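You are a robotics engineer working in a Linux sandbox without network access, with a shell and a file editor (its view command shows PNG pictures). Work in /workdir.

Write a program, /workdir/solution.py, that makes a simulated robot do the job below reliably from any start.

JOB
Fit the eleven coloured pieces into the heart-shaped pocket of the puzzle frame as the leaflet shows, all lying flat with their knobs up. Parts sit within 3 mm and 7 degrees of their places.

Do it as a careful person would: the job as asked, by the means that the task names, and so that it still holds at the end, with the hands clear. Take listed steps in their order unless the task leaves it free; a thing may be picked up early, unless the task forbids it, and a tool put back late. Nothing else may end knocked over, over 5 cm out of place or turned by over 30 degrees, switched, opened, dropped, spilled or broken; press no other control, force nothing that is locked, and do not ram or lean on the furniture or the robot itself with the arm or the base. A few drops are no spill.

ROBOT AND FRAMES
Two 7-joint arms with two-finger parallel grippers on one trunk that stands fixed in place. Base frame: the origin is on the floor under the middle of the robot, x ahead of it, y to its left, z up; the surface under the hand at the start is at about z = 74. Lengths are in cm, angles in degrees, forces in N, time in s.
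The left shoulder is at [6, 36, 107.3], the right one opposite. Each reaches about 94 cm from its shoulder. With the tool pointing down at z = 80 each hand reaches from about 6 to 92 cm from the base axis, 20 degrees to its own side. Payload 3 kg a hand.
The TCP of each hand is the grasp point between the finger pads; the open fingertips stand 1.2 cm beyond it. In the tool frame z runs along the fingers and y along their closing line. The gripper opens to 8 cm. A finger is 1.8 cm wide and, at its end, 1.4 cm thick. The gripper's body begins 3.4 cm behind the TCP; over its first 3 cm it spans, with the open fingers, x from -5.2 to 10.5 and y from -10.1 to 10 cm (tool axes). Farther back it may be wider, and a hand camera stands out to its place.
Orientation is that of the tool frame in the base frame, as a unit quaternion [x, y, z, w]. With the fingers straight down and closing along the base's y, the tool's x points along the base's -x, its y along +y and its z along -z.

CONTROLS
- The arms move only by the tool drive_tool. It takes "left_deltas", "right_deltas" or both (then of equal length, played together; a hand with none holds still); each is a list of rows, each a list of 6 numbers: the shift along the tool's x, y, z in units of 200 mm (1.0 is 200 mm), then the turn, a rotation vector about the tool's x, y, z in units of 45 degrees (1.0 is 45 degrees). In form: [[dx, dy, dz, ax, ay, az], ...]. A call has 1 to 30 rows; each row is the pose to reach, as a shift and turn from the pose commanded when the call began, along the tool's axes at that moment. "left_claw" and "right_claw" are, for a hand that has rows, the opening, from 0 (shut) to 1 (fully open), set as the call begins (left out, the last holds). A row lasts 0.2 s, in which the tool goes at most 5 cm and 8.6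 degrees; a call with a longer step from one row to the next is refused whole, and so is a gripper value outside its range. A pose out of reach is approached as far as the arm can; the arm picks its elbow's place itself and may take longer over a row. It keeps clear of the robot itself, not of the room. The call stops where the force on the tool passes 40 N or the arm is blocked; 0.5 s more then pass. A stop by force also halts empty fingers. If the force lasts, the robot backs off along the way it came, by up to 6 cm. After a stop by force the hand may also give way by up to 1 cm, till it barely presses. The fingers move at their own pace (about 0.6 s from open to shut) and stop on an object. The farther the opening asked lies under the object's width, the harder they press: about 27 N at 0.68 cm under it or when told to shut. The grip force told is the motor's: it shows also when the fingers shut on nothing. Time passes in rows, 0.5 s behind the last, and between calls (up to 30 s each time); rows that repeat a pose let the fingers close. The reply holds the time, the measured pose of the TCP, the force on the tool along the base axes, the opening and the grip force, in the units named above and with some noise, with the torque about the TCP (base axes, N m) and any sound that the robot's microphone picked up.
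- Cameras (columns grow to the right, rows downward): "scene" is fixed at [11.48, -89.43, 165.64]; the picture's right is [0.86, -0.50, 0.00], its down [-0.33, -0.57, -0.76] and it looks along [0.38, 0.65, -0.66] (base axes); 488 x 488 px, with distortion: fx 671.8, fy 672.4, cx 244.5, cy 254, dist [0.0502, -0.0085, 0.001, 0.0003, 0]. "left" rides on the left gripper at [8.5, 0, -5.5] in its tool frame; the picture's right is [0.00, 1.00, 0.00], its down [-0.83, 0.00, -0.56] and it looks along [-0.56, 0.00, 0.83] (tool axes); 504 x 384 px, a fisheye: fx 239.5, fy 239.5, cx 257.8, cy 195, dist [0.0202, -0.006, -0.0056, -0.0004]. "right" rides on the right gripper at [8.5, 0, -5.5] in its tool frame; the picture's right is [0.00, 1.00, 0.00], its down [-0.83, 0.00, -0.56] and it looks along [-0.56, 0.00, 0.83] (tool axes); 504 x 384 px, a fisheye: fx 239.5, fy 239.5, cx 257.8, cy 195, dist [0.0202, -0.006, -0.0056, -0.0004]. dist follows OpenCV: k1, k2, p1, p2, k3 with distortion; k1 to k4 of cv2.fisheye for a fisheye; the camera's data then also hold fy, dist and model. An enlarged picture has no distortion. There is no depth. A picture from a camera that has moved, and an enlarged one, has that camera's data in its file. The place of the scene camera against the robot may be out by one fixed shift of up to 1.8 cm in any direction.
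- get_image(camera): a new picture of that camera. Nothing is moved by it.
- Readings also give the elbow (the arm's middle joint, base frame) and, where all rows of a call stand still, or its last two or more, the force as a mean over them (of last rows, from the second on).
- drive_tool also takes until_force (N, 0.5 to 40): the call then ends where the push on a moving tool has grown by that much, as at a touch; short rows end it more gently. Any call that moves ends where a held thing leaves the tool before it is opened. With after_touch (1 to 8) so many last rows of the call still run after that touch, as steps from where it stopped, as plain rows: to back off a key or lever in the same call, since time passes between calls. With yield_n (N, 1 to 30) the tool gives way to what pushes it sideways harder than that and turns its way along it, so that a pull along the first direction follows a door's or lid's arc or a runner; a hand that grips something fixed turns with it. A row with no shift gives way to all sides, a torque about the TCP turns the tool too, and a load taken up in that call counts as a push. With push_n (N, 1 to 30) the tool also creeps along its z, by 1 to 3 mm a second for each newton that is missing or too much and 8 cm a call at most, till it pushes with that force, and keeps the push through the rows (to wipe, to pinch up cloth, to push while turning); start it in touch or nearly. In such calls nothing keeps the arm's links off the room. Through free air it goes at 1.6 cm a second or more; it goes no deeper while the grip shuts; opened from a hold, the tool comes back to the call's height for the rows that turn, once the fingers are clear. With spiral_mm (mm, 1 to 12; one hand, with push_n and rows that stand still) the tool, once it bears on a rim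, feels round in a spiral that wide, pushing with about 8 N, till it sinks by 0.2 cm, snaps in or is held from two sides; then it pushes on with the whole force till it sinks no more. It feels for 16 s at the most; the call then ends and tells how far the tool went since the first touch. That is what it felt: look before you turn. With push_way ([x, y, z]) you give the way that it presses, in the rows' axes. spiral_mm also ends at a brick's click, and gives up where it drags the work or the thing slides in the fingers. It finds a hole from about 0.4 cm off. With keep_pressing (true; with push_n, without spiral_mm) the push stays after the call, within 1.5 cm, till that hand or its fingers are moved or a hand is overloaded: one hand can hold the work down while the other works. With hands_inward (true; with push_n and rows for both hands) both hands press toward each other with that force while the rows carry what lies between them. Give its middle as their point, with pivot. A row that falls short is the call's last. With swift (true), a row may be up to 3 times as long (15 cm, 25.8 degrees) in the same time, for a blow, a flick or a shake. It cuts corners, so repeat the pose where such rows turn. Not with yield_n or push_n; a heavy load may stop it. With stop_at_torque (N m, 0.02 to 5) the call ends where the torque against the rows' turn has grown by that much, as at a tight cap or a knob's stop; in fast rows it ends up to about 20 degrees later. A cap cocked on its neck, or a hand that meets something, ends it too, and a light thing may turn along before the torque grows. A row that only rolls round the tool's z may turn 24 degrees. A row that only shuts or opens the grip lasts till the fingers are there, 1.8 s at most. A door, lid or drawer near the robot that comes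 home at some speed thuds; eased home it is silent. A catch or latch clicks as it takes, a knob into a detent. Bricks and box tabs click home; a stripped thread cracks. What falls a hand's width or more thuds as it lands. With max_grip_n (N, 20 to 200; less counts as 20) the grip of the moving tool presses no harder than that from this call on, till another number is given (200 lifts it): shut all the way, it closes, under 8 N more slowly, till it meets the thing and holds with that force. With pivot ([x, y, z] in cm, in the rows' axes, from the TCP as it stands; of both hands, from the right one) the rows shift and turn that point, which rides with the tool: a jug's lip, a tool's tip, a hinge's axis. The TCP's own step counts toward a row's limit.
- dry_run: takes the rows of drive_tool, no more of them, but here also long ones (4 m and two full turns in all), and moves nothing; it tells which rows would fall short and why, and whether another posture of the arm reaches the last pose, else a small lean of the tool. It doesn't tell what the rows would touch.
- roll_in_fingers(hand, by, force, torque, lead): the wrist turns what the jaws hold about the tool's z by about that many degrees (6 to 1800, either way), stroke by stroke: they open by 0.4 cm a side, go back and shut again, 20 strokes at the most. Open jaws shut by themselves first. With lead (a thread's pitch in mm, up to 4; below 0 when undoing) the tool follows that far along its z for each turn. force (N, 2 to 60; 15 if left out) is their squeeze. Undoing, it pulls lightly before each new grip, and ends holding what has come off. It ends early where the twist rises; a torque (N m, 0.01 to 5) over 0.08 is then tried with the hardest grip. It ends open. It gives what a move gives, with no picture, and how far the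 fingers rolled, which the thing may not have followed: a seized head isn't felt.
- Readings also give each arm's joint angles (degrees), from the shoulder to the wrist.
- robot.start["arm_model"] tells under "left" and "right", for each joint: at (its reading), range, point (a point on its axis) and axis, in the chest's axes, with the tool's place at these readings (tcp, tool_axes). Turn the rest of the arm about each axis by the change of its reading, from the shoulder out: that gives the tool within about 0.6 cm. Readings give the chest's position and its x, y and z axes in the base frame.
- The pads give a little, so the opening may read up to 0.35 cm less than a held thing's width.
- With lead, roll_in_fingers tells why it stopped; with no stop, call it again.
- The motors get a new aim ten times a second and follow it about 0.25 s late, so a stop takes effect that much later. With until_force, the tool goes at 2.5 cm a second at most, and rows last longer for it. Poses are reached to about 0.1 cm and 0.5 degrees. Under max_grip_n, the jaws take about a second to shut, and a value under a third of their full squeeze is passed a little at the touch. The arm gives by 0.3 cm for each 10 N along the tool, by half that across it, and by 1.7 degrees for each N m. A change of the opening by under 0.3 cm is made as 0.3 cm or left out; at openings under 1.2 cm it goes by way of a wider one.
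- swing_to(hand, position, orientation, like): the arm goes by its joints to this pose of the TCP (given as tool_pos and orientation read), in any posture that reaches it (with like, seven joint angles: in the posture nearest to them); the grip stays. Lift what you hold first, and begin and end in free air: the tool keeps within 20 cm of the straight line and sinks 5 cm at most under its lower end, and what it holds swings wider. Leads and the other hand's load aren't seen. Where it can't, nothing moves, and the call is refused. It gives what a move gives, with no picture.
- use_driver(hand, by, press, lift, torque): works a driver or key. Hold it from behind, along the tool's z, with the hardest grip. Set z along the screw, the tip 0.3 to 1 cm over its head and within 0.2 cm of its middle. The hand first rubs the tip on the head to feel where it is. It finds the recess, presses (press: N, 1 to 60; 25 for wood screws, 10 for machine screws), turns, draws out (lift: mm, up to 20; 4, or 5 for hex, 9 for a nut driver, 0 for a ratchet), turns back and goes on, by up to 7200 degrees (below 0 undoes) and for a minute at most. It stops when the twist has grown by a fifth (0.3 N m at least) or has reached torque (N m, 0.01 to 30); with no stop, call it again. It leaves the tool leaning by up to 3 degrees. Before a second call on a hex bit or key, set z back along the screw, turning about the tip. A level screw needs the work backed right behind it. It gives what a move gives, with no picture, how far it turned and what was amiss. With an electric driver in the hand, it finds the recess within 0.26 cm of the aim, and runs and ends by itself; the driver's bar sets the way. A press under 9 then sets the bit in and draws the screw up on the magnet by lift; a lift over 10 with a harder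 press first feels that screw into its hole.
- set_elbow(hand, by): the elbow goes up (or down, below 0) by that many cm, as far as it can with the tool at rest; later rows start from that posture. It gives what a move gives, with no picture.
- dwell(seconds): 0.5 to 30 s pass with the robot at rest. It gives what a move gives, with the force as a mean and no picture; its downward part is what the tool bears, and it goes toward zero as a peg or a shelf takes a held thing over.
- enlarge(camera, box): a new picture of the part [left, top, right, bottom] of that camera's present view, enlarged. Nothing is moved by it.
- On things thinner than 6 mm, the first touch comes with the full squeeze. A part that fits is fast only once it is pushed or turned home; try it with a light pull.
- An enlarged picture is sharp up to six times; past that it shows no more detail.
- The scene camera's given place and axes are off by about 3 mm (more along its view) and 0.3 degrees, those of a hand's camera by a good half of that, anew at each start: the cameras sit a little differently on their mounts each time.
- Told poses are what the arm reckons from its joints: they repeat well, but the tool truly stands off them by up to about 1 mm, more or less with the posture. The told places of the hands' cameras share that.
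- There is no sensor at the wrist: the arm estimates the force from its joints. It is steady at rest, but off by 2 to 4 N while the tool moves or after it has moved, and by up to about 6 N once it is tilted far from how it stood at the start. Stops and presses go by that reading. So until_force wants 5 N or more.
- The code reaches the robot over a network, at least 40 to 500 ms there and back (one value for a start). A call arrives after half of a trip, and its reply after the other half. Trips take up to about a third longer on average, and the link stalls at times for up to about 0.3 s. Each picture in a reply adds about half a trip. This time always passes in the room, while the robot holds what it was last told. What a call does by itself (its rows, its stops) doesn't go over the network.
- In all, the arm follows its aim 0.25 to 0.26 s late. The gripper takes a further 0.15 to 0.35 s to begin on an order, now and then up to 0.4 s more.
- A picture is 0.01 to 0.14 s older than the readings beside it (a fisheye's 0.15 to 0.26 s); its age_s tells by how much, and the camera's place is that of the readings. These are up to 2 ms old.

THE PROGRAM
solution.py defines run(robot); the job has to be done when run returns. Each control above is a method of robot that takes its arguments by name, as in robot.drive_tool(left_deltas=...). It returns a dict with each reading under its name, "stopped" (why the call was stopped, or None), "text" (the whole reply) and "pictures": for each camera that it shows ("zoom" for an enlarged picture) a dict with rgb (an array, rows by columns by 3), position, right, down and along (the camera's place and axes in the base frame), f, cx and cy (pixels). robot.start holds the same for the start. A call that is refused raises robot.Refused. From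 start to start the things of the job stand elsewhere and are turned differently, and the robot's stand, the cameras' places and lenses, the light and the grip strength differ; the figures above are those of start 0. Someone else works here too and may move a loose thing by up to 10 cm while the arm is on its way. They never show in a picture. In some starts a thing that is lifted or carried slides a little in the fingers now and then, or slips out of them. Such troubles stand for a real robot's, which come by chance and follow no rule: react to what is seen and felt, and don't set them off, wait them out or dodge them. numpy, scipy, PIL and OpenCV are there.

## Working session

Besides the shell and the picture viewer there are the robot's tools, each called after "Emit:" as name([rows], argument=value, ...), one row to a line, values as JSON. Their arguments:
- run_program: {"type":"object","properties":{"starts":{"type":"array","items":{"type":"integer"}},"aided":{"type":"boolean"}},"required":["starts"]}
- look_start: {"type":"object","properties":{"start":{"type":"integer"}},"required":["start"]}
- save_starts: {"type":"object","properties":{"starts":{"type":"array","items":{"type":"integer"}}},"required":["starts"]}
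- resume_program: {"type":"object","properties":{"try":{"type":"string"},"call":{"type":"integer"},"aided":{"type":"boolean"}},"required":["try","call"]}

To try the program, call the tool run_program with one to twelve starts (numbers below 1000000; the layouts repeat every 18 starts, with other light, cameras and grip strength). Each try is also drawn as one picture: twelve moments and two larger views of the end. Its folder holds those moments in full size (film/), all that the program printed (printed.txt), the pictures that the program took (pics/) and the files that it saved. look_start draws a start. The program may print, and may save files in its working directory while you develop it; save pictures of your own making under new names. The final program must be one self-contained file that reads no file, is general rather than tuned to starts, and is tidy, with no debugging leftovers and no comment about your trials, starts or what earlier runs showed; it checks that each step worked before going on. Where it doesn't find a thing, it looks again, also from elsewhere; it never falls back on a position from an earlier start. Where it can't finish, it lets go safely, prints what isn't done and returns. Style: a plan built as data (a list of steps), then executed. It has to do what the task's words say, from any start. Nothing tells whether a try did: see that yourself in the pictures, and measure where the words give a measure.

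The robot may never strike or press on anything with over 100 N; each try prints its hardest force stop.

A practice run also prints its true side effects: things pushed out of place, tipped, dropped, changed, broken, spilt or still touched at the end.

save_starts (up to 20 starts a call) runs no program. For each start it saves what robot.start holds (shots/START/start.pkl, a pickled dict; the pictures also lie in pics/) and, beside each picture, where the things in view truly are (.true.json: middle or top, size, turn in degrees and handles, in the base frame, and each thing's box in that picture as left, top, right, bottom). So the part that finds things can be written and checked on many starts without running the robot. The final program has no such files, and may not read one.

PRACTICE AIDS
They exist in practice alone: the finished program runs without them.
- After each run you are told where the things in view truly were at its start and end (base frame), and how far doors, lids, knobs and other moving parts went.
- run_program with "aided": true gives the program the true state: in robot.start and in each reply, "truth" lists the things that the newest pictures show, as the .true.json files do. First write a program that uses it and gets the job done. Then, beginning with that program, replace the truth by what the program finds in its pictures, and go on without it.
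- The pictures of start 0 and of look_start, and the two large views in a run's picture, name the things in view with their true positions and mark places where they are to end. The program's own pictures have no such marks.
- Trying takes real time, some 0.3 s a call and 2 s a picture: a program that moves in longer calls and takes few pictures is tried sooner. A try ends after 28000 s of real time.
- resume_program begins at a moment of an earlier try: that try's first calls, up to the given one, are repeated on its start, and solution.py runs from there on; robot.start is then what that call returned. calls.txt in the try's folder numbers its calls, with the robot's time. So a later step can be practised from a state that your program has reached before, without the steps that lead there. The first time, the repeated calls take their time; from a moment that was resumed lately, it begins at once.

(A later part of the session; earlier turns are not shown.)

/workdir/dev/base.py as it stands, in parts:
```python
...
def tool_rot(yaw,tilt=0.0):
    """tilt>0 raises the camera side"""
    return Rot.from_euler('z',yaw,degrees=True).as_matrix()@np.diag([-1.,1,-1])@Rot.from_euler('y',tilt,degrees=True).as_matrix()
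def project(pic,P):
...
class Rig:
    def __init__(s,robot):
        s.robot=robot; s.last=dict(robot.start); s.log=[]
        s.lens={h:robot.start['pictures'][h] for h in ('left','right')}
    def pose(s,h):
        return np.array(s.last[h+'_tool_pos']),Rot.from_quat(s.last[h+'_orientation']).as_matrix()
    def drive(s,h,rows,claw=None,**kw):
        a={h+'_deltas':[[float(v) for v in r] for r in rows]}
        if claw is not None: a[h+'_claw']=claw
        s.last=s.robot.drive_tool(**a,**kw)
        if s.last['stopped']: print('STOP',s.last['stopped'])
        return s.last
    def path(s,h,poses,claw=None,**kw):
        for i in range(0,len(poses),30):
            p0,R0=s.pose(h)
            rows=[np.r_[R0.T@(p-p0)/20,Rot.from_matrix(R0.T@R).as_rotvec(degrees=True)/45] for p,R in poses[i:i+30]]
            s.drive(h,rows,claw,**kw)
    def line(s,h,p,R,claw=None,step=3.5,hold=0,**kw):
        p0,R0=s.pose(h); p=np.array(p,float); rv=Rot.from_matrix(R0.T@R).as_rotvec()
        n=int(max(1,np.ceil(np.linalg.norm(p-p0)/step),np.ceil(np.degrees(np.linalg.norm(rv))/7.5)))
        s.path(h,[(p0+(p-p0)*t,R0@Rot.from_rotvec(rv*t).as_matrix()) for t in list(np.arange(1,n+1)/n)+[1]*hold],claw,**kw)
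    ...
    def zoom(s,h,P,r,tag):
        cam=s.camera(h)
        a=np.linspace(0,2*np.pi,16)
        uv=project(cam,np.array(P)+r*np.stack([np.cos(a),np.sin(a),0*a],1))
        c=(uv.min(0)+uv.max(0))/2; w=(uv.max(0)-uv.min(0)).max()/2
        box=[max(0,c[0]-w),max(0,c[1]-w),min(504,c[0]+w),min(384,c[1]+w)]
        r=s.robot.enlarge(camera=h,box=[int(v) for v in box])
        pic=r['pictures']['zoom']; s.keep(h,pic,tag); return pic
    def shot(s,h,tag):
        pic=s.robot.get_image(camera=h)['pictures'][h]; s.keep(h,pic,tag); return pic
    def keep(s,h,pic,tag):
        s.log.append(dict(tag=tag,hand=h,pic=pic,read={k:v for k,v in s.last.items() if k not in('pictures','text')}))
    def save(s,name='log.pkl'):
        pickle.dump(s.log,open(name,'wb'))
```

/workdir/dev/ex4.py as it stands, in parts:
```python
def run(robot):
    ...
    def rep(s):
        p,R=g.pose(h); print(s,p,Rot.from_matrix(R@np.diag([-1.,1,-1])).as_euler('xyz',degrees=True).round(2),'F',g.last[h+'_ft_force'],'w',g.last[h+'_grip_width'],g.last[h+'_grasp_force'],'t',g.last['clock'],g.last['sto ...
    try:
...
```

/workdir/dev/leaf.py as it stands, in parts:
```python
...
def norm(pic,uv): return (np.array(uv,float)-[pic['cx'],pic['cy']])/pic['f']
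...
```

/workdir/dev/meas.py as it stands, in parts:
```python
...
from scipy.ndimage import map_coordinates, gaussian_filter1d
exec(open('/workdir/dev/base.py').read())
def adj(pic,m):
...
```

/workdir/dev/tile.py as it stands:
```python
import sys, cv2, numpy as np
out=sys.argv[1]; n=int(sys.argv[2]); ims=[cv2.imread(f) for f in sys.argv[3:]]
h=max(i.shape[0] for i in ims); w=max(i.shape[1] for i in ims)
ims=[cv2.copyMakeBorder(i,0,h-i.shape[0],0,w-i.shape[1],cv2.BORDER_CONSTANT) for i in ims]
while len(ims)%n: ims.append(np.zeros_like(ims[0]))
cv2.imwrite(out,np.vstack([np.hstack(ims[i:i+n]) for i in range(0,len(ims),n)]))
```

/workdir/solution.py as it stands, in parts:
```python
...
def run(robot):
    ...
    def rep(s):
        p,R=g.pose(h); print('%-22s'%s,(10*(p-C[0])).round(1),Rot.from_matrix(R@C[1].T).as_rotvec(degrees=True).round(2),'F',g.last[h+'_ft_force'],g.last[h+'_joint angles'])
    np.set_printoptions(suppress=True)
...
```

Emit:
run_program(starts=[1], aided=true)

```text
start 1: the program ran to its end; ended at 78 s after 64 calls; force stops 0; side effects: none; picture: runs/007_start1/film.png
truly, at the start (base frame, cm): puzzle frame middle [66.7, -0.3, 74.9], turned -91.0 degrees; puzzle piece middle [62.8, 30.3, 75.5], turned 155.0 degrees; puzzle piece middle [76.0, -22.7, 75.5], turned -117.0 degrees; puzzle piece middle [51.0, 1.3, 75.5], turned 152.0 degrees; puzzle piece middle [69.7, -36.5, 75.5], turned 14.0 degrees; puzzle piece middle [57.9, -39.7, 75.5], turned 96.0 degrees; puzzle piece middle [62.5, -23.7, 75.5], turned -47.0 degrees; puzzle piece middle [66.5, 20.1, 75.5], turned -158.0 degrees; puzzle piece middle [48.4, -23.5, 75.5], turned 133.0 degrees; puzzle piece middle [75.2, 34.3, 75.5], turned 90.0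 degrees; puzzle piece middle [39.4, 27.9, 75.5], turned 14.0 degrees; puzzle piece middle [75.5, 19.3, 75.5], turned -40.0 degrees; leaflet middle [93.5, 0.7, 87.3], turned -89.0 degrees
truly, at the end (base frame, cm): puzzle frame middle [66.7, -0.3, 74.9], turned -91.0 degrees; puzzle piece middle [62.8, 30.3, 75.5], turned 155.0 degrees; puzzle piece middle [76.0, -22.7, 75.5], turned -117.0 degrees; puzzle piece middle [51.0, 1.3, 75.5], turned 152.0 degrees; puzzle piece middle [69.7, -36.5, 75.5], turned 14.0 degrees; puzzle piece middle [57.9, -39.7, 75.5], turned 96.0 degrees; puzzle piece middle [62.5, -23.7, 75.5], turned -47.0 degrees; puzzle piece middle [66.5, 20.1, 75.5], turned -158.0 degrees; puzzle piece middle [48.4, -23.5, 75.5], turned 133.0 degrees; puzzle piece middle [75.2, 34.3, 75.5], turned 90.0 degrees; puzzle piece middle [39.4, 27.9, 75.5], turned 14.0 degrees; puzzle piece middle [75.5, 19.3, 75.5], turned -40.0 degrees; leaflet middle [93.5, 0.7, 87.3], turned -89.0 degrees
31.3, 8.5, 111.4, -7.4, 37.8, 30.1]
yaw 0                  [ 0.4 -0.8  0.1] [-0.23 -0.   -0.23] F [-0.6, 2.2, -0.4] [16.6, 30.9, 8.5, 112.1, -7.4, 37.5, 30.0]
yaw 1                  [-0.1 -0.3 -0.3] [-0.23 -0.    0.19] F [1.1, 1.9, -0.8] [16.5, 30.9, 8.6, 112.2, -7.5, 37.5, 29.6]
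yaw 2                  [-0.1 -0.4 -0.5] [-0.23 -0.    0.04] F [1.0, 1.9, -0.8] [16.5, 30.9, 8.6, 112.2, -7.5, 37.5, 29.6]
yaw 3                  [ 0.  -0.4 -0.4] [-0.23 -0.   -0.11] F [1.0, 2.0, -0.8] [16.5, 30.9, 8.6, 112.2, -7.5, 37.5, 29.6]
yaw 4                  [ 0.  -0.4 -0.4] [-0.23 -0.   -0.26] F [1.0, 2.0, -0.8] [16.5, 30.9, 8.6, 112.2, -7.5, 37.5, 29.6]
yaw 5                  [ 0.  -0.4 -0.4] [-0.23 -0.    0.05] F [1.3, 2.0, -0.6] [16.4, 30.9, 8.7, 112.2, -7.6, 37.5, 29.2]
yaw 6                  [ 0.  -0.4 -0.4] [-0.23 -0.   -0.1 ] F [1.3, 1.9, -0.6] [16.4, 30.9, 8.7, 112.2, -7.6, 37.5, 29.2]
yaw 7                  [ 0.  -0.4 -0.4] [-0.23 -0.   -0.25] F [1.2, 1.9, -0.6] [16.4, 30.9, 8.7, 112.2, -7.6, 37.5, 29.2]
yaw 8                  [ 0.  -0.4 -0.4] [-0.23 -0.    0.06] F [0.6, 2.5, -1.1] [16.4, 30.9, 8.8, 112.2, -7.7, 37.5, 28.7]
yaw 9                  [ 0.  -0.4 -0.4] [-0.23 -0.   -0.09] F [0.6, 2.5, -1.0] [16.4, 30.9, 8.8, 112.2, -7.7, 37.5, 28.7]
z 0                    [ 0.  -0.5 -0.5] [-0.23 -0.   -0.11] F [0.9, 1.7, -0.3] [16.6, 30.9, 8.5, 112.2, -7.4, 37.5, 29.9]
z 1                    [ 0.3 -0.2 -0.3] [-0.23 -0.   -0.11] F [0.3, 1.3, -0.8] [16.6, 31.0, 8.5, 112.1, -7.5, 37.4, 30.0]
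z 2                    [ 0.  -0.2 -0.2] [-0.23 -0.   -0.11] F [-0.3, 0.7, -1.1] [16.6, 31.2, 8.4, 112.1, -7.5, 37.3, 30.0]
z 3                    [ 0.  -0.2 -0.2] [-0.23 -0.   -0.11] F [-0.1, 1.7, -0.8] [16.7, 31.3, 8.4, 112.1, -7.5, 37.2, 30.0]
z 4                    [ 0.  -0.3 -0.1] [-0.23 -0.   -0.11] F [-0.4, 1.9, 0.4] [16.7, 31.4, 8.4, 112.1, -7.5, 37.1, 30.0]
z 5                    [ 0.1 -0.2 -0.2] [-0.23 -0.   -0.11] F [-0.4, 2.1, 0.4] [16.7, 31.5, 8.4, 112.1, -7.6, 37.0, 30.0]
z 6                    [ 0.1  0.  -0.1] [-0.23 -0.   -0.11] F [-0.7, 2.1, 0.0] [16.7, 31.6, 8.4, 112.1, -7.6, 36.9, 30.0]
z 7                    [-0.1  0.  -0.2] [-0.23 -0.   -0.11] F [-0.9, 2.2, -0.7] [16.7, 31.7, 8.3, 112.0, -7.6, 36.8, 30.1]
z 8                    [-0.1 -0.2 -0.3] [-0.23 -0.   -0.11] F [-0.4, 2.4, -1.2] [16.8, 31.9, 8.3, 112.0, -7.6, 36.7, 30.1]
z 9                    [ 0.   0.  -0.3] [-0.23 -0.   -0.11] F [-0.6, 2.3, -0.8] [16.8, 32.0, 8.3, 112.0, -7.6, 36.6, 30.1]
74.76208877563477
```

```bash
cd /workdir/runs/007_start1/; cat printed.txt | head -36
```

```text
arrive                 [0.2 0.  0.3] [-0.11  0.23  0.  ] F [0.5, 1.8, -0.3] [16.2, 31.0, 8.9, 112.0, -7.5, 37.8, 29.7]
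dwell                  [-0.4 -0.2 -0.3] [0. 0. 0.] F [0.4, 1.7, -0.6] [16.2, 30.9, 8.9, 112.2, -7.5, 37.4, 29.8]
away                   [-0.2  0.4  0.5] [ 0.32  0.16 -0.01] F [0.3, 1.0, -0.9] [16.4, 29.9, 8.4, 113.9, -8.6, 34.4, 29.6]
back                   [-0.5  0.4  0.4] [-0.23  0.    0.11] F [1.2, 1.4, -0.8] [16.4, 30.9, 8.8, 112.2, -7.6, 37.6, 29.9]
away                   [-0.3 -0.2  0.2] [ 0.18  0.23 -0.07] F [-0.3, 0.3, -0.5] [22.4, 31.1, 4.8, 112.1, -10.8, 32.2, 42.4]
back                   [-1.1  0.6 -0.2] [0.11 0.   0.11] F [-1.6, 0.8, -0.4] [16.3, 30.9, 8.9, 112.4, -7.4, 37.2, 29.7]
away                   [-0.7 -0.1 -0.3] [ 0.23 -0.08  0.13] F [-0.5, 1.6, -1.4] [20.0, 29.4, 5.3, 118.9, -11.7, 26.7, 36.9]
back                   [-0.4 -0.8 -0.5] [ 0.11 -0.   -0.11] F [-0.2, 1.2, -1.1] [16.2, 30.9, 8.9, 112.4, -7.4, 37.3, 29.8]
away                   [-0.7 -0.4  0.1] [ 0.2  -0.16  0.12] F [0.9, 1.7, -1.4] [13.5, 30.3, 11.0, 112.6, -5.6, 42.3, 23.4]
back                   [-0.1 -1.7 -0.3] [-0.11  0.11  0.11] F [0.0, 0.9, -1.4] [16.1, 30.9, 8.8, 112.3, -7.5, 37.5, 29.6]
away                   [-0.3 -0.6 -0.4] [ 0.24  0.08 -0.31] F [0.9, 0.3, 0.3] [16.6, 34.2, 11.0, 106.3, -6.0, 44.3, 27.2]
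back                   [-0.2 -0.3 -0.3] [0.   0.11 0.11] F [-0.1, 2.3, -1.7] [16.2, 30.9, 8.9, 112.2, -7.4, 37.5, 29.6]
away                   [-0.3 -0.2  0.5] [ 0.18 -0.08  0.22] F [-1.1, 3.5, -1.1] [15.4, 31.0, 8.2, 112.6, -5.8, 37.7, 31.6]
back                   [ 0.3 -0.5 -0.6] [-0.23  0.   -0.23] F [-0.9, 0.0, -1.7] [16.6, 31.0, 8.5, 112.1, -7.6, 37.5, 30.1]
up                     [-0.1 -0.5 -0.2] [-0.23 -0.   -0.23] F [0.2, 1.2, -1.7] [16.4, 29.7, 8.8, 112.3, -7.2, 38.5, 29.9]
down slow              [ 0.  -0.3  0.3] [-0.23 -0.   -0.23] F [0.5, 0.9, -1.1] [16.6, 30.9, 8.5, 112.2, -7.5, 37.5, 30.1]
hold                   [-0.1 -0.4  0.2] [-0.23 -0.   -0.23] F [0.6, 0.9, -1.1] [16.5, 30.9, 8.6, 112.2, -7.5, 37.5, 30.1]
up                     [-0.5 -0.3  0.2] [-0.23 -0.   -0.23] F [-0.2, 1.1, -1.8] [16.4, 29.7, 8.7, 112.4, -7.2, 38.5, 29.9]
down slow              [-0.2 -0.2  0.2] [-0.23 -0.   -0.23] F [-0.7, 1.3, -1.8] [16.6, 30.8, 8.5, 112.2, -7.4, 37.5, 30.1]
hold                   [-0.3 -0.3  0.2] [-0.23 -0.   -0.23] F [-0.8, 1.3, -1.9] [16.6, 30.8, 8.5, 112.2, -7.4, 37.5, 30.1]
up                     [-0.5 -0.2  0. ] [-0.23 -0.   -0.23] F [-0.4, 0.2, -0.3] [16.5, 29.7, 8.7, 112.4, -7.2, 38.5, 29.9]
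down slow              [-0.3 -0.2 -0.1] [-0.23 -0.   -0.23] F [-0.1, 2.2, 0.7] [16.6, 30.9, 8.5, 112.2, -7.4, 37.5, 30.1]
hold                   [-0.3 -0.2 -0.1] [-0.23 -0.   -0.23] F [0.0, 2.2, 0.7] [16.6, 30.9, 8.5, 112.2, -7.4, 37.5, 30.1]
x 0                    [-0.5 -0.2 -0.1] [-0.23 -0.   -0.23] F [-0.1, 2.2, 0.8] [16.6, 30.9, 8.5, 112.2, -7.4, 37.5, 30.1]
x 1                    [ 0.1 -1.   0. ] [-0.23 -0.   -0.23] F [-0.7, 1.5, 1.1] [16.6, 30.9, 8.5, 112.1, -7.4, 37.5, 30.0]
x 2                    [-0.2 -0.9 -0.1] [-0.23 -0.   -0.23] F [-0.8, 1.5, 1.0] [16.6, 30.9, 8.5, 112.1, -7.4, 37.5, 30.0]
x 3                    [ 0.5  0.1 -0.2] [-0.23 -0.   -0.23] F [-1.5, 1.0, 0.2] [16.6, 31.1, 8.5, 111.9, -7.4, 37.6, 30.0]
x 4                    [ 0.3  0.  -0.2] [-0.23 -0.   -0.23] F [-1.5, 1.0, 0.2] [16.6, 31.1, 8.5, 111.9, -7.4, 37.6, 30.0]
x 5                    [ 0.1  0.  -0.2] [-0.23 -0.   -0.23] F [-1.4, 0.9, 0.2] [16.6, 31.1, 8.5, 111.9, -7.4, 37.6, 30.0]
x 6                    [-0.1  0.  -0.2] [-0.23 -0.   -0.23] F [-1.5, 1.0, 0.3] [16.6, 31.1, 8.5, 111.9, -7.4, 37.6, 30.0]
x 7                    [-0.3  0.  -0.2] [-0.23 -0.   -0.23] F [-1.5, 1.0, 0.2] [16.6, 31.1, 8.5, 111.9, -7.4, 37.6, 30.0]
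x 8                    [ 0.  -0.8 -0.1] [-0.23 -0.   -0.23] F [-1.2, 1.8, -0.3] [16.5, 31.1, 8.5, 111.8, -7.4, 37.6, 29.9]
x 9                    [-0.2 -0.8 -0.1] [-0.23 -0.   -0.23] F [-1.2, 1.8, -0.3] [16.5, 31.1, 8.5, 111.8, -7.4, 37.6, 29.9]
x 10                   [ 0.4 -0.2  0. ] [-0.23 -0.   -0.23] F [-0.3, 2.6, -0.5] [16.6, 31.2, 8.5, 111.6, -7.4, 37.8, 30.0]
x 11                   [ 0.2 -0.2  0. ] [-0.23 -0.   -0.23] F [-0.3, 2.6, -0.5] [16.6, 31.2, 8.5, 111.6, -7.4, 37.7, 30.0]
y 0                    [ 0.2 -0.4  0. ] [-0.23 -0.   -0.23] F [-0.3, 2.7, -0.5] [16.6, 31.2, 8.5, 111.6, -7.4, 37.7, 30.0]
```

```bash
cd /workdir; python3 - <<'E'
s=open('dev/base.py').read()
s=s.replace("s.lens={h:","s.cmd={h:s.pose(h) for h in ('left','right')}\n        s.lens={h:")
s=s.replace("""            p0,R0=s.pose(h)
            rows=[""","""            p0,R0=s.cmd[h]
            rows=[""").replace("""            s.drive(h,rows,claw,**kw)
""","""            s.drive(h,rows,claw,**kw)
            s.cmd[h]=s.pose(h) if s.last['stopped'] else poses[i:i+30][-1]
""").replace("p0,R0=s.pose(h); p=np.array(p,float)","p0,R0=s.cmd[h]; p=np.array(p,float)")
open('dev/base.py','w').write(s)
E
cat > dev/ex6.py <<'E'
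def run(robot):
    g=Rig(robot); t0=time.time(); h='right'
    def rep(s):
        p,R=g.pose(h); print(s,p,'F',g.last[h+'_ft_force'],'w',g.last[h+'_grip_width'],g.last[h+'_grasp_force'],'t',g.last['clock'],g.last[h+'_joint angles'])
    try:
        # the left hand seen from the right camera
        g.line('right',[44,-20,100],tool_rot(90,-40))
        for yaw in (0,-90,-180):
            g.line('left',[50,14,96],tool_rot(yaw))
            g.keep(h,robot.enlarge(camera=h,box=[160,40,360,240])['pictures']['zoom'],'hand')
            g.shot(h,'handf')
        g.line('left',[38,40,104],tool_rot(0))
        for n,xy,yaw,tilt in (('green',(62.275,-23.568),0,0),('orange',(57.49,-39.593),0,0),('yellow',(76.135,-22.76),180,30)):
            R=tool_rot(yaw,tilt); dz=1.2*np.cos(np.radians(tilt))+.9*np.sin(np.radians(tilt))
            P=np.r_[xy,75.25+.25+dz]
            g.line(h,P+[0,0,8],tool_rot(yaw/2,tilt/2)); g.line(h,P+[0,0,3],R,claw=.4); g.zoom(h,np.r_[xy,75.2],4.5,n+' hover')
            g.line(h,P,R,step=1,hold=1); rep('down'); g.zoom(h,np.r_[xy,75.2],4.5,n+' down')
            g.line(h,P,R,claw=0); rep('shut'); g.zoom(h,np.r_[xy,75.2],4.5,n+' shut')
            g.line(h,P+[0,0,4],R,step=1); rep('up'); g.zoom(h,np.r_[xy,79.2],4.5,n+' up')
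            g.line(h,P+[-5,0,4],tool_rot(yaw-60,tilt));g.line(h,P+[0,0,4],R); rep('up'); g.zoom(h,np.r_[xy,79.2],4.5,n+' moved')
            g.line(h,P+[0,0,.3],R,step=1)
            for k in range(6):
                g.line(h,P+[0,0,.2-.1*k],R); rep('  lower')
            g.line(h,P+[0,0,-.1],R); g.line(h,P+[0,0,-.1],R,claw=.3); rep('open')
            g.line(h,P+[0,0,3],R); g.zoom(h,np.r_[xy,75.2],4.5,n+' after')
    finally:
        g.save(); print(time.time()-t0)
E
cat dev/base.py dev/ex6.py > solution.py
```

```text
(no output)
```

Emit:
run_program(starts=[1], aided=true)

```text
start 1: the program ran to its end; ended at 107 s after 80 calls; force stops 0; side effects: none; picture: runs/008_start1/film.png
truly, at the start (base frame, cm): puzzle frame middle [66.7, -0.3, 74.9], turned -91.0 degrees; puzzle piece middle [62.8, 30.3, 75.5], turned 155.0 degrees; puzzle piece middle [76.0, -22.7, 75.5], turned -117.0 degrees; puzzle piece middle [51.0, 1.3, 75.5], turned 152.0 degrees; puzzle piece middle [69.7, -36.5, 75.5], turned 14.0 degrees; puzzle piece middle [57.9, -39.7, 75.5], turned 96.0 degrees; puzzle piece middle [62.5, -23.7, 75.5], turned -47.0 degrees; puzzle piece middle [66.5, 20.1, 75.5], turned -158.0 degrees; puzzle piece middle [48.4, -23.5, 75.5], turned 133.0 degrees; puzzle piece middle [75.2, 34.3, 75.5], turned 90.0 degrees; puzzle piece middle [39.4, 27.9, 75.5], turned 14.0 degrees; puzzle piece middle [75.5, 19.3, 75.5], turned -40.0 degrees; leaflet middle [93.5, 0.7, 87.3], turned -89.0 degrees
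truly, at the end (base frame, cm): puzzle frame middle [66.7, -0.3, 74.9], turned -91.0 degrees; puzzle piece middle [62.8, 30.3, 75.5], turned 155.0 degrees; puzzle piece middle [76.0, -22.7, 75.5], turned -117.0 degrees; puzzle piece middle [51.0, 1.3, 75.5], turned 152.0 degrees; puzzle piece middle [69.7, -36.5, 75.5], turned 14.0 degrees; puzzle piece middle [57.9, -39.7, 75.5], turned 97.0 degrees; puzzle piece middle [62.6, -23.6, 75.5], turned -47.0 degrees; puzzle piece middle [66.5, 20.1, 75.5], turned -158.0 degrees; puzzle piece middle [48.4, -23.5, 75.5], turned 133.0 degrees; puzzle piece middle [75.2, 34.3, 75.5], turned 90.0 degrees; puzzle piece middle [39.4, 27.9, 75.5], turned 14.0 degrees; puzzle piece middle [75.5, 19.3, 75.5], turned -40.0 degrees; leaflet middle [93.5, 0.7, 87.3], turned -89.0 degrees
F [-1.3, 2.0, 0.5] w 3.22 0.0 t 54.3 [30.8, 34.3, -30.0, 129.5, 40.8, 25.7, -32.6]
shut [ 57.44 -39.58  76.72] F [-1.3, 2.1, 0.5] w 1.22 34.8 t 56.2 [30.7, 34.3, -30.0, 129.5, 40.8, 25.7, -32.6]
up [ 57.41 -39.64  80.7 ] F [-0.4, 1.3, -1.6] w 1.22 35.4 t 58.3 [34.7, 28.6, -35.2, 131.7, 35.0, 28.9, -28.5]
up [ 57.47 -39.62  80.65] F [-0.7, 2.5, -2.9] w 1.22 35.0 t 63.8 [35.9, 29.2, -36.3, 131.5, 36.0, 29.4, -29.3]
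  lower [ 57.46 -39.58  76.89] F [-0.3, 1.5, -0.8] w 1.22 35.8 t 66.9 [31.4, 34.2, -30.7, 129.5, 40.9, 26.1, -32.8]
  lower [ 57.42 -39.59  76.77] F [0.4, 1.2, -0.9] w 1.22 35.0 t 68.0 [31.2, 34.4, -30.5, 129.5, 41.0, 26.0, -32.9]
  lower [ 57.46 -39.58  76.71] F [-0.5, 1.0, 1.4] w 1.22 35.4 t 69.0 [31.1, 34.4, -30.3, 129.4, 41.1, 26.0, -33.0]
  lower [ 57.46 -39.58  76.71] F [-0.4, 0.9, 2.5] w 1.22 35.4 t 70.0 [31.1, 34.4, -30.3, 129.4, 41.1, 25.9, -33.0]
  lower [ 57.47 -39.58  76.7 ] F [-1.4, 0.9, 5.1] w 1.22 35.0 t 71.0 [31.0, 34.5, -30.3, 129.4, 41.2, 25.9, -33.0]
  lower [ 57.47 -39.58  76.7 ] F [-2.1, 0.9, 7.6] w 1.22 35.4 t 72.0 [31.0, 34.5, -30.3, 129.4, 41.2, 25.9, -33.0]
open [ 57.47 -39.59  76.59] F [-0.3, -0.2, 0.5] w 2.41 0.1 t 74.5 [30.9, 34.6, -30.2, 129.3, 41.2, 25.8, -33.0]
down [ 76.14 -22.78  76.95] F [-2.0, 1.4, -0.2] w 3.22 0.0 t 85.1 [16.1, 49.7, -9.1, 103.2, -26.5, -2.1, -141.3]
shut [ 76.14 -22.81  76.98] F [-1.7, 0.7, 0.0] w 1.18 35.0 t 87.0 [16.1, 49.7, -9.1, 103.2, -26.5, -2.2, -141.3]
up [ 76.12 -22.82  80.93] F [0.0, 1.3, -1.7] w 1.18 35.2 t 89.1 [14.4, 44.0, -7.0, 105.9, -27.4, 1.0, -142.1]
up [ 76.11 -22.79  81.  ] F [0.7, 1.8, -1.8] w 1.18 35.0 t 95.0 [14.6, 43.9, -7.0, 106.0, -26.0, 1.0, -143.3]
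  lower [ 76.1  -22.79  77.19] F [0.1, 2.7, -1.5] w 1.18 35.6 t 98.1 [15.9, 49.3, -8.8, 103.5, -26.4, -1.8, -141.5]
  lower [ 76.09 -22.78  77.09] F [0.3, 2.2, -1.4] w 1.18 35.6 t 99.1 [15.9, 49.4, -8.9, 103.4, -26.4, -1.9, -141.4]
  lower [ 76.08 -22.79  76.98] F [-0.5, 2.6, -1.3] w 1.18 34.9 t 100.1 [15.9, 49.6, -8.9, 103.3, -26.4, -2.0, -141.4]
  lower [ 76.09 -22.79  76.98] F [-0.5, 2.4, 0.9] w 1.18 34.5 t 101.2 [15.9, 49.6, -8.9, 103.3, -26.4, -2.1, -141.4]
  lower [ 76.08 -22.79  76.97] F [-1.1, 2.0, 3.3] w 1.18 35.0 t 102.2 [16.0, 49.6, -9.0, 103.3, -26.4, -2.2, -141.3]
  lower [ 76.09 -22.79  76.97] F [-1.5, 1.9, 5.2] w 1.18 34.9 t 103.2 [15.9, 49.7, -9.0, 103.3, -26.4, -2.2, -141.3]
open [ 76.11 -22.8   76.85] F [-0.7, 2.3, -1.9] w 2.41 0.0 t 105.7 [16.0, 49.8, -9.0, 103.2, -26.4, -2.2, -141.2]
179.02314496040344
```

```bash
cd /workdir/runs/008_start1/; cat printed.txt | head -14 | cut -c1-100; cd pics; python3 ../../../dev/tile.py /workdir/dev/t.png 3 $(ls *zoom.png | head -3) $(ls *zoom.png | sed -n '4p;6p;8p;16p;18p;20p')
```

```text
down [ 62.19 -23.57  76.72] F [0.1, 1.2, -1.6] w 3.18 0.1 t 27.5 [43.3, 40.2, -28.9, 117.6, 36.5, 31
shut [ 62.2  -23.58  76.73] F [0.2, 1.0, -1.5] w 1.22 34.9 t 29.5 [43.3, 40.2, -28.9, 117.6, 36.5, 3
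up [ 62.27 -23.59  80.7 ] F [-1.5, 1.7, -1.9] w 1.22 35.3 t 31.6 [47.1, 35.6, -33.6, 119.1, 33.8, 35
up [ 62.26 -23.56  80.7 ] F [-0.5, 0.8, -0.1] w 1.22 35.3 t 36.9 [46.4, 35.3, -32.9, 119.4, 34.2, 34
  lower [ 62.25 -23.58  76.91] F [1.0, 1.0, -0.4] w 1.22 35.8 t 40.0 [43.5, 40.0, -29.2, 117.6, 36.9
  lower [ 62.25 -23.57  76.79] F [1.1, 1.5, -1.9] w 1.22 34.8 t 41.1 [43.4, 40.1, -29.0, 117.5, 37.0
  lower [ 62.26 -23.57  76.69] F [0.7, 1.4, -1.2] w 1.22 35.3 t 42.1 [43.3, 40.2, -29.0, 117.5, 37.0
  lower [ 62.26 -23.58  76.69] F [0.1, 1.1, 1.3] w 1.22 35.2 t 43.1 [43.3, 40.3, -29.0, 117.4, 37.0,
  lower [ 62.26 -23.57  76.69] F [-0.7, 0.9, 3.5] w 1.22 35.0 t 44.1 [43.3, 40.3, -29.0, 117.4, 37.0
  lower [ 62.27 -23.57  76.69] F [-1.6, 0.7, 6.0] w 1.22 35.1 t 45.2 [43.3, 40.3, -29.0, 117.4, 37.0
open [ 62.29 -23.57  76.61] F [0.2, 1.4, 0.1] w 2.41 0.1 t 47.6 [43.2, 40.4, -28.9, 117.4, 37.0, 31.
down [ 57.45 -39.59  76.71] F [-1.3, 2.0, 0.5] w 3.22 0.0 t 54.3 [30.8, 34.3, -30.0, 129.5, 40.8, 25
shut [ 57.44 -39.58  76.72] F [-1.3, 2.1, 0.5] w 1.22 34.8 t 56.2 [30.7, 34.3, -30.0, 129.5, 40.8, 2
up [ 57.41 -39.64  80.7 ] F [-0.4, 1.3, -1.6] w 1.22 35.4 t 58.3 [34.7, 28.6, -35.2, 131.7, 35.0, 28
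```

View /workdir/dev/t.png

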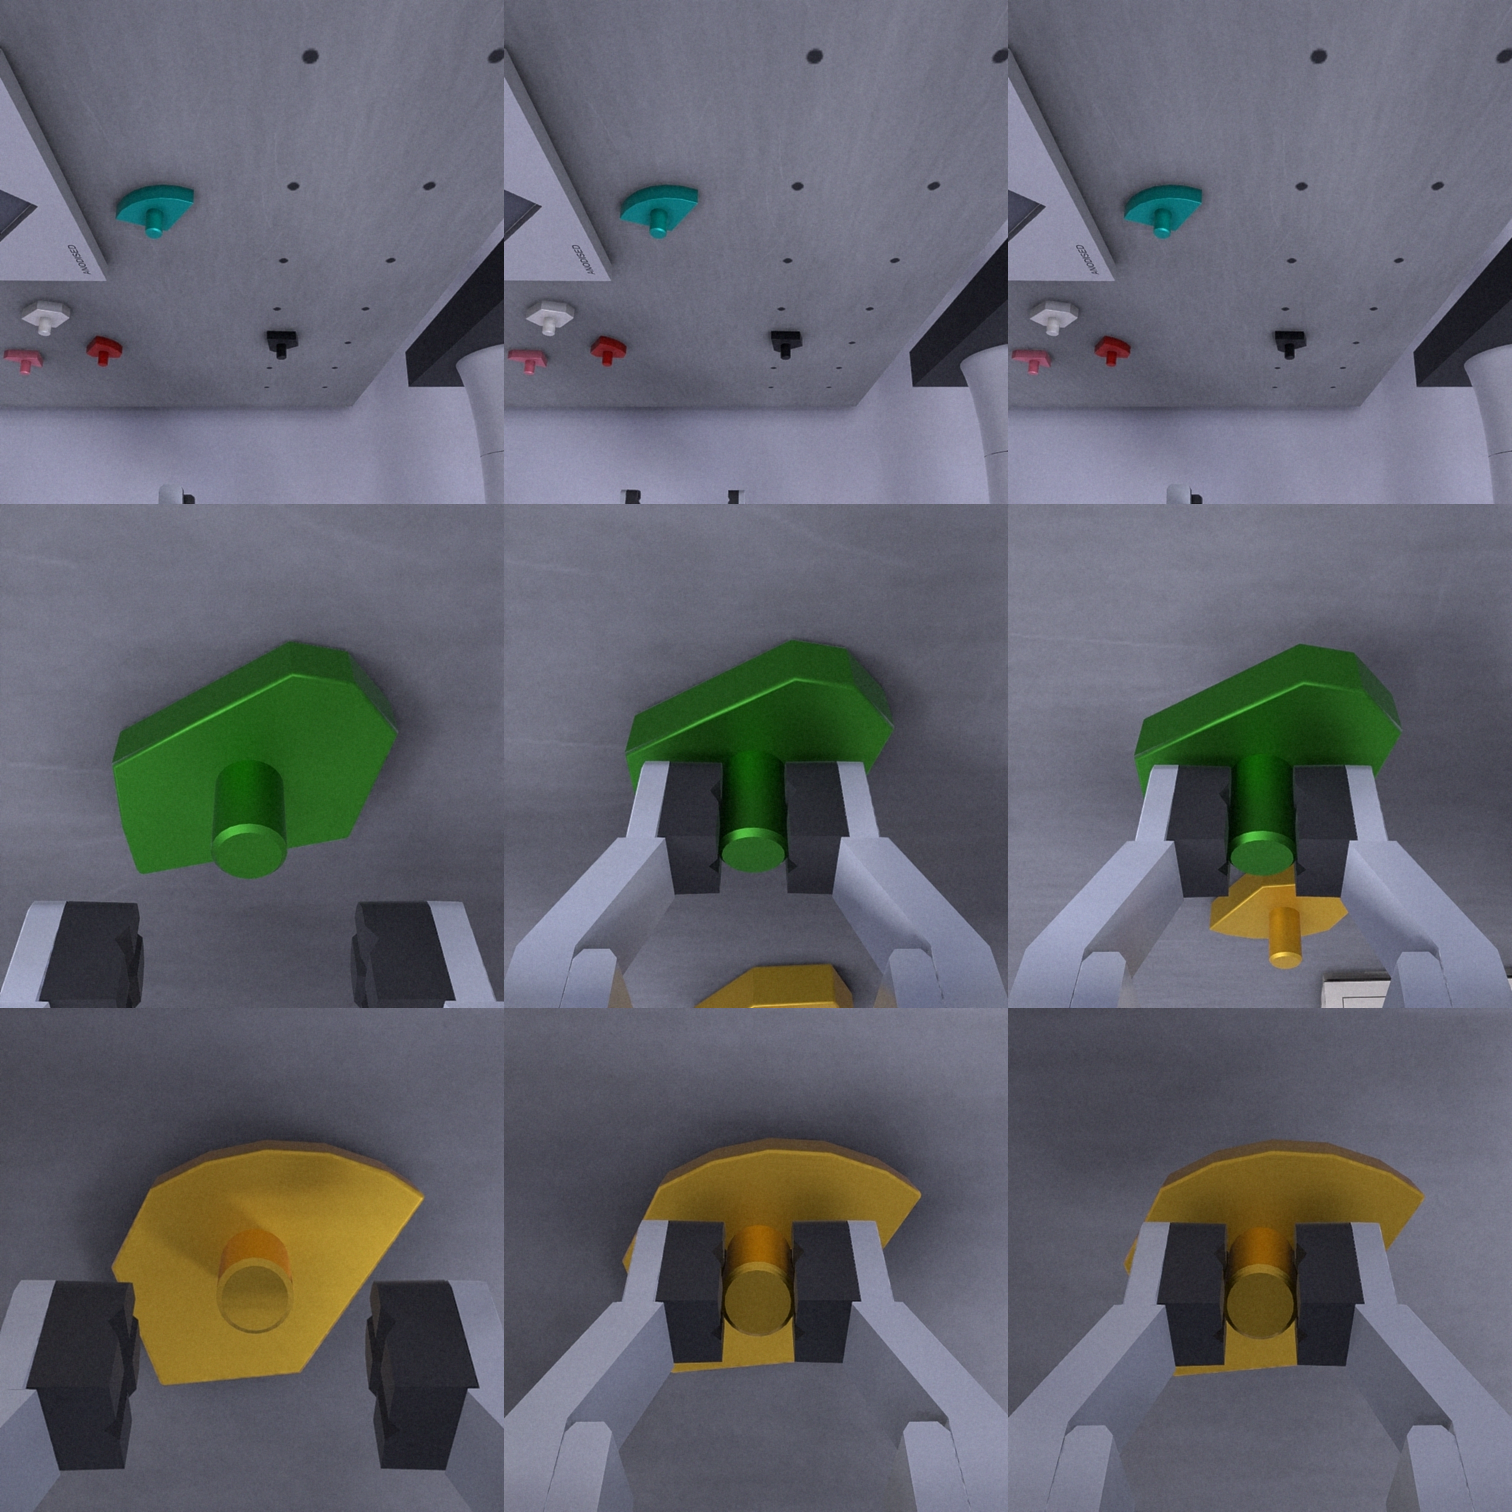

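```bash
cd /workdir; cat > dev/ex7.py <<'E'
def run(robot):
    g=Rig(robot)
    def both(pl,pr,Rl,Rr):
        rows={}
        n=int(max(np.linalg.norm(np.array(p)-g.cmd[h][0]) for h,p in (('left',pl),('right',pr)))/4)+4
        for h,p,R in (('left',pl,Rl),('right',pr,Rr)):
            p0,R0=g.cmd[h]; d=np.r_[R0.T@(p-p0)/20,Rot.from_matrix(R0.T@R).as_rotvec(degrees=True)/45]
            rows[h+'_deltas']=[(d*min(1,(i+1)/n)).tolist() for i in range(n+1)]; g.cmd[h]=(np.array(p,float),R)
        g.last=robot.drive_tool(**rows)
    try:
        for x,y,z,t in ((46,22,110,0),(68,24,104,0)):
            both([x,y,z],[x,-y,z],tool_rot(0,t),tool_rot(0,t))
            for h in ('left','right'):
                r=robot.get_image(camera=h); g.last['truth']=r['truth']; g.keep(h,r['pictures'][h],'survey')
        sc=robot.start['pictures']['scene']
        if abs(sc['position'][1]+105)<4:
            P=np.array([60,-25,92.]); v=P-sc['position']; v/=np.linalg.norm(v)
            z=np.array([0,0,-1.]); z-=v*(z@v); z/=np.linalg.norm(z)
            for R,claw in ((np.stack([np.cross(v,z),v,z],1),1),(np.stack([v,np.cross(z,v),z],1),.28)):
                g.line('right',P,R,claw=claw,hold=1)
                c=project(sc,P-z*12)[0]
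                r=robot.enlarge(camera='scene',box=[int(c[0]-110),int(c[1]-110),int(c[0]+110),int(c[1]+110)]); g.keep('right',r['pictures']['zoom'],'hand')
    finally:
        g.save()
E
cat dev/base.py dev/ex7.py > solution.py
```

```text
(no output)
```

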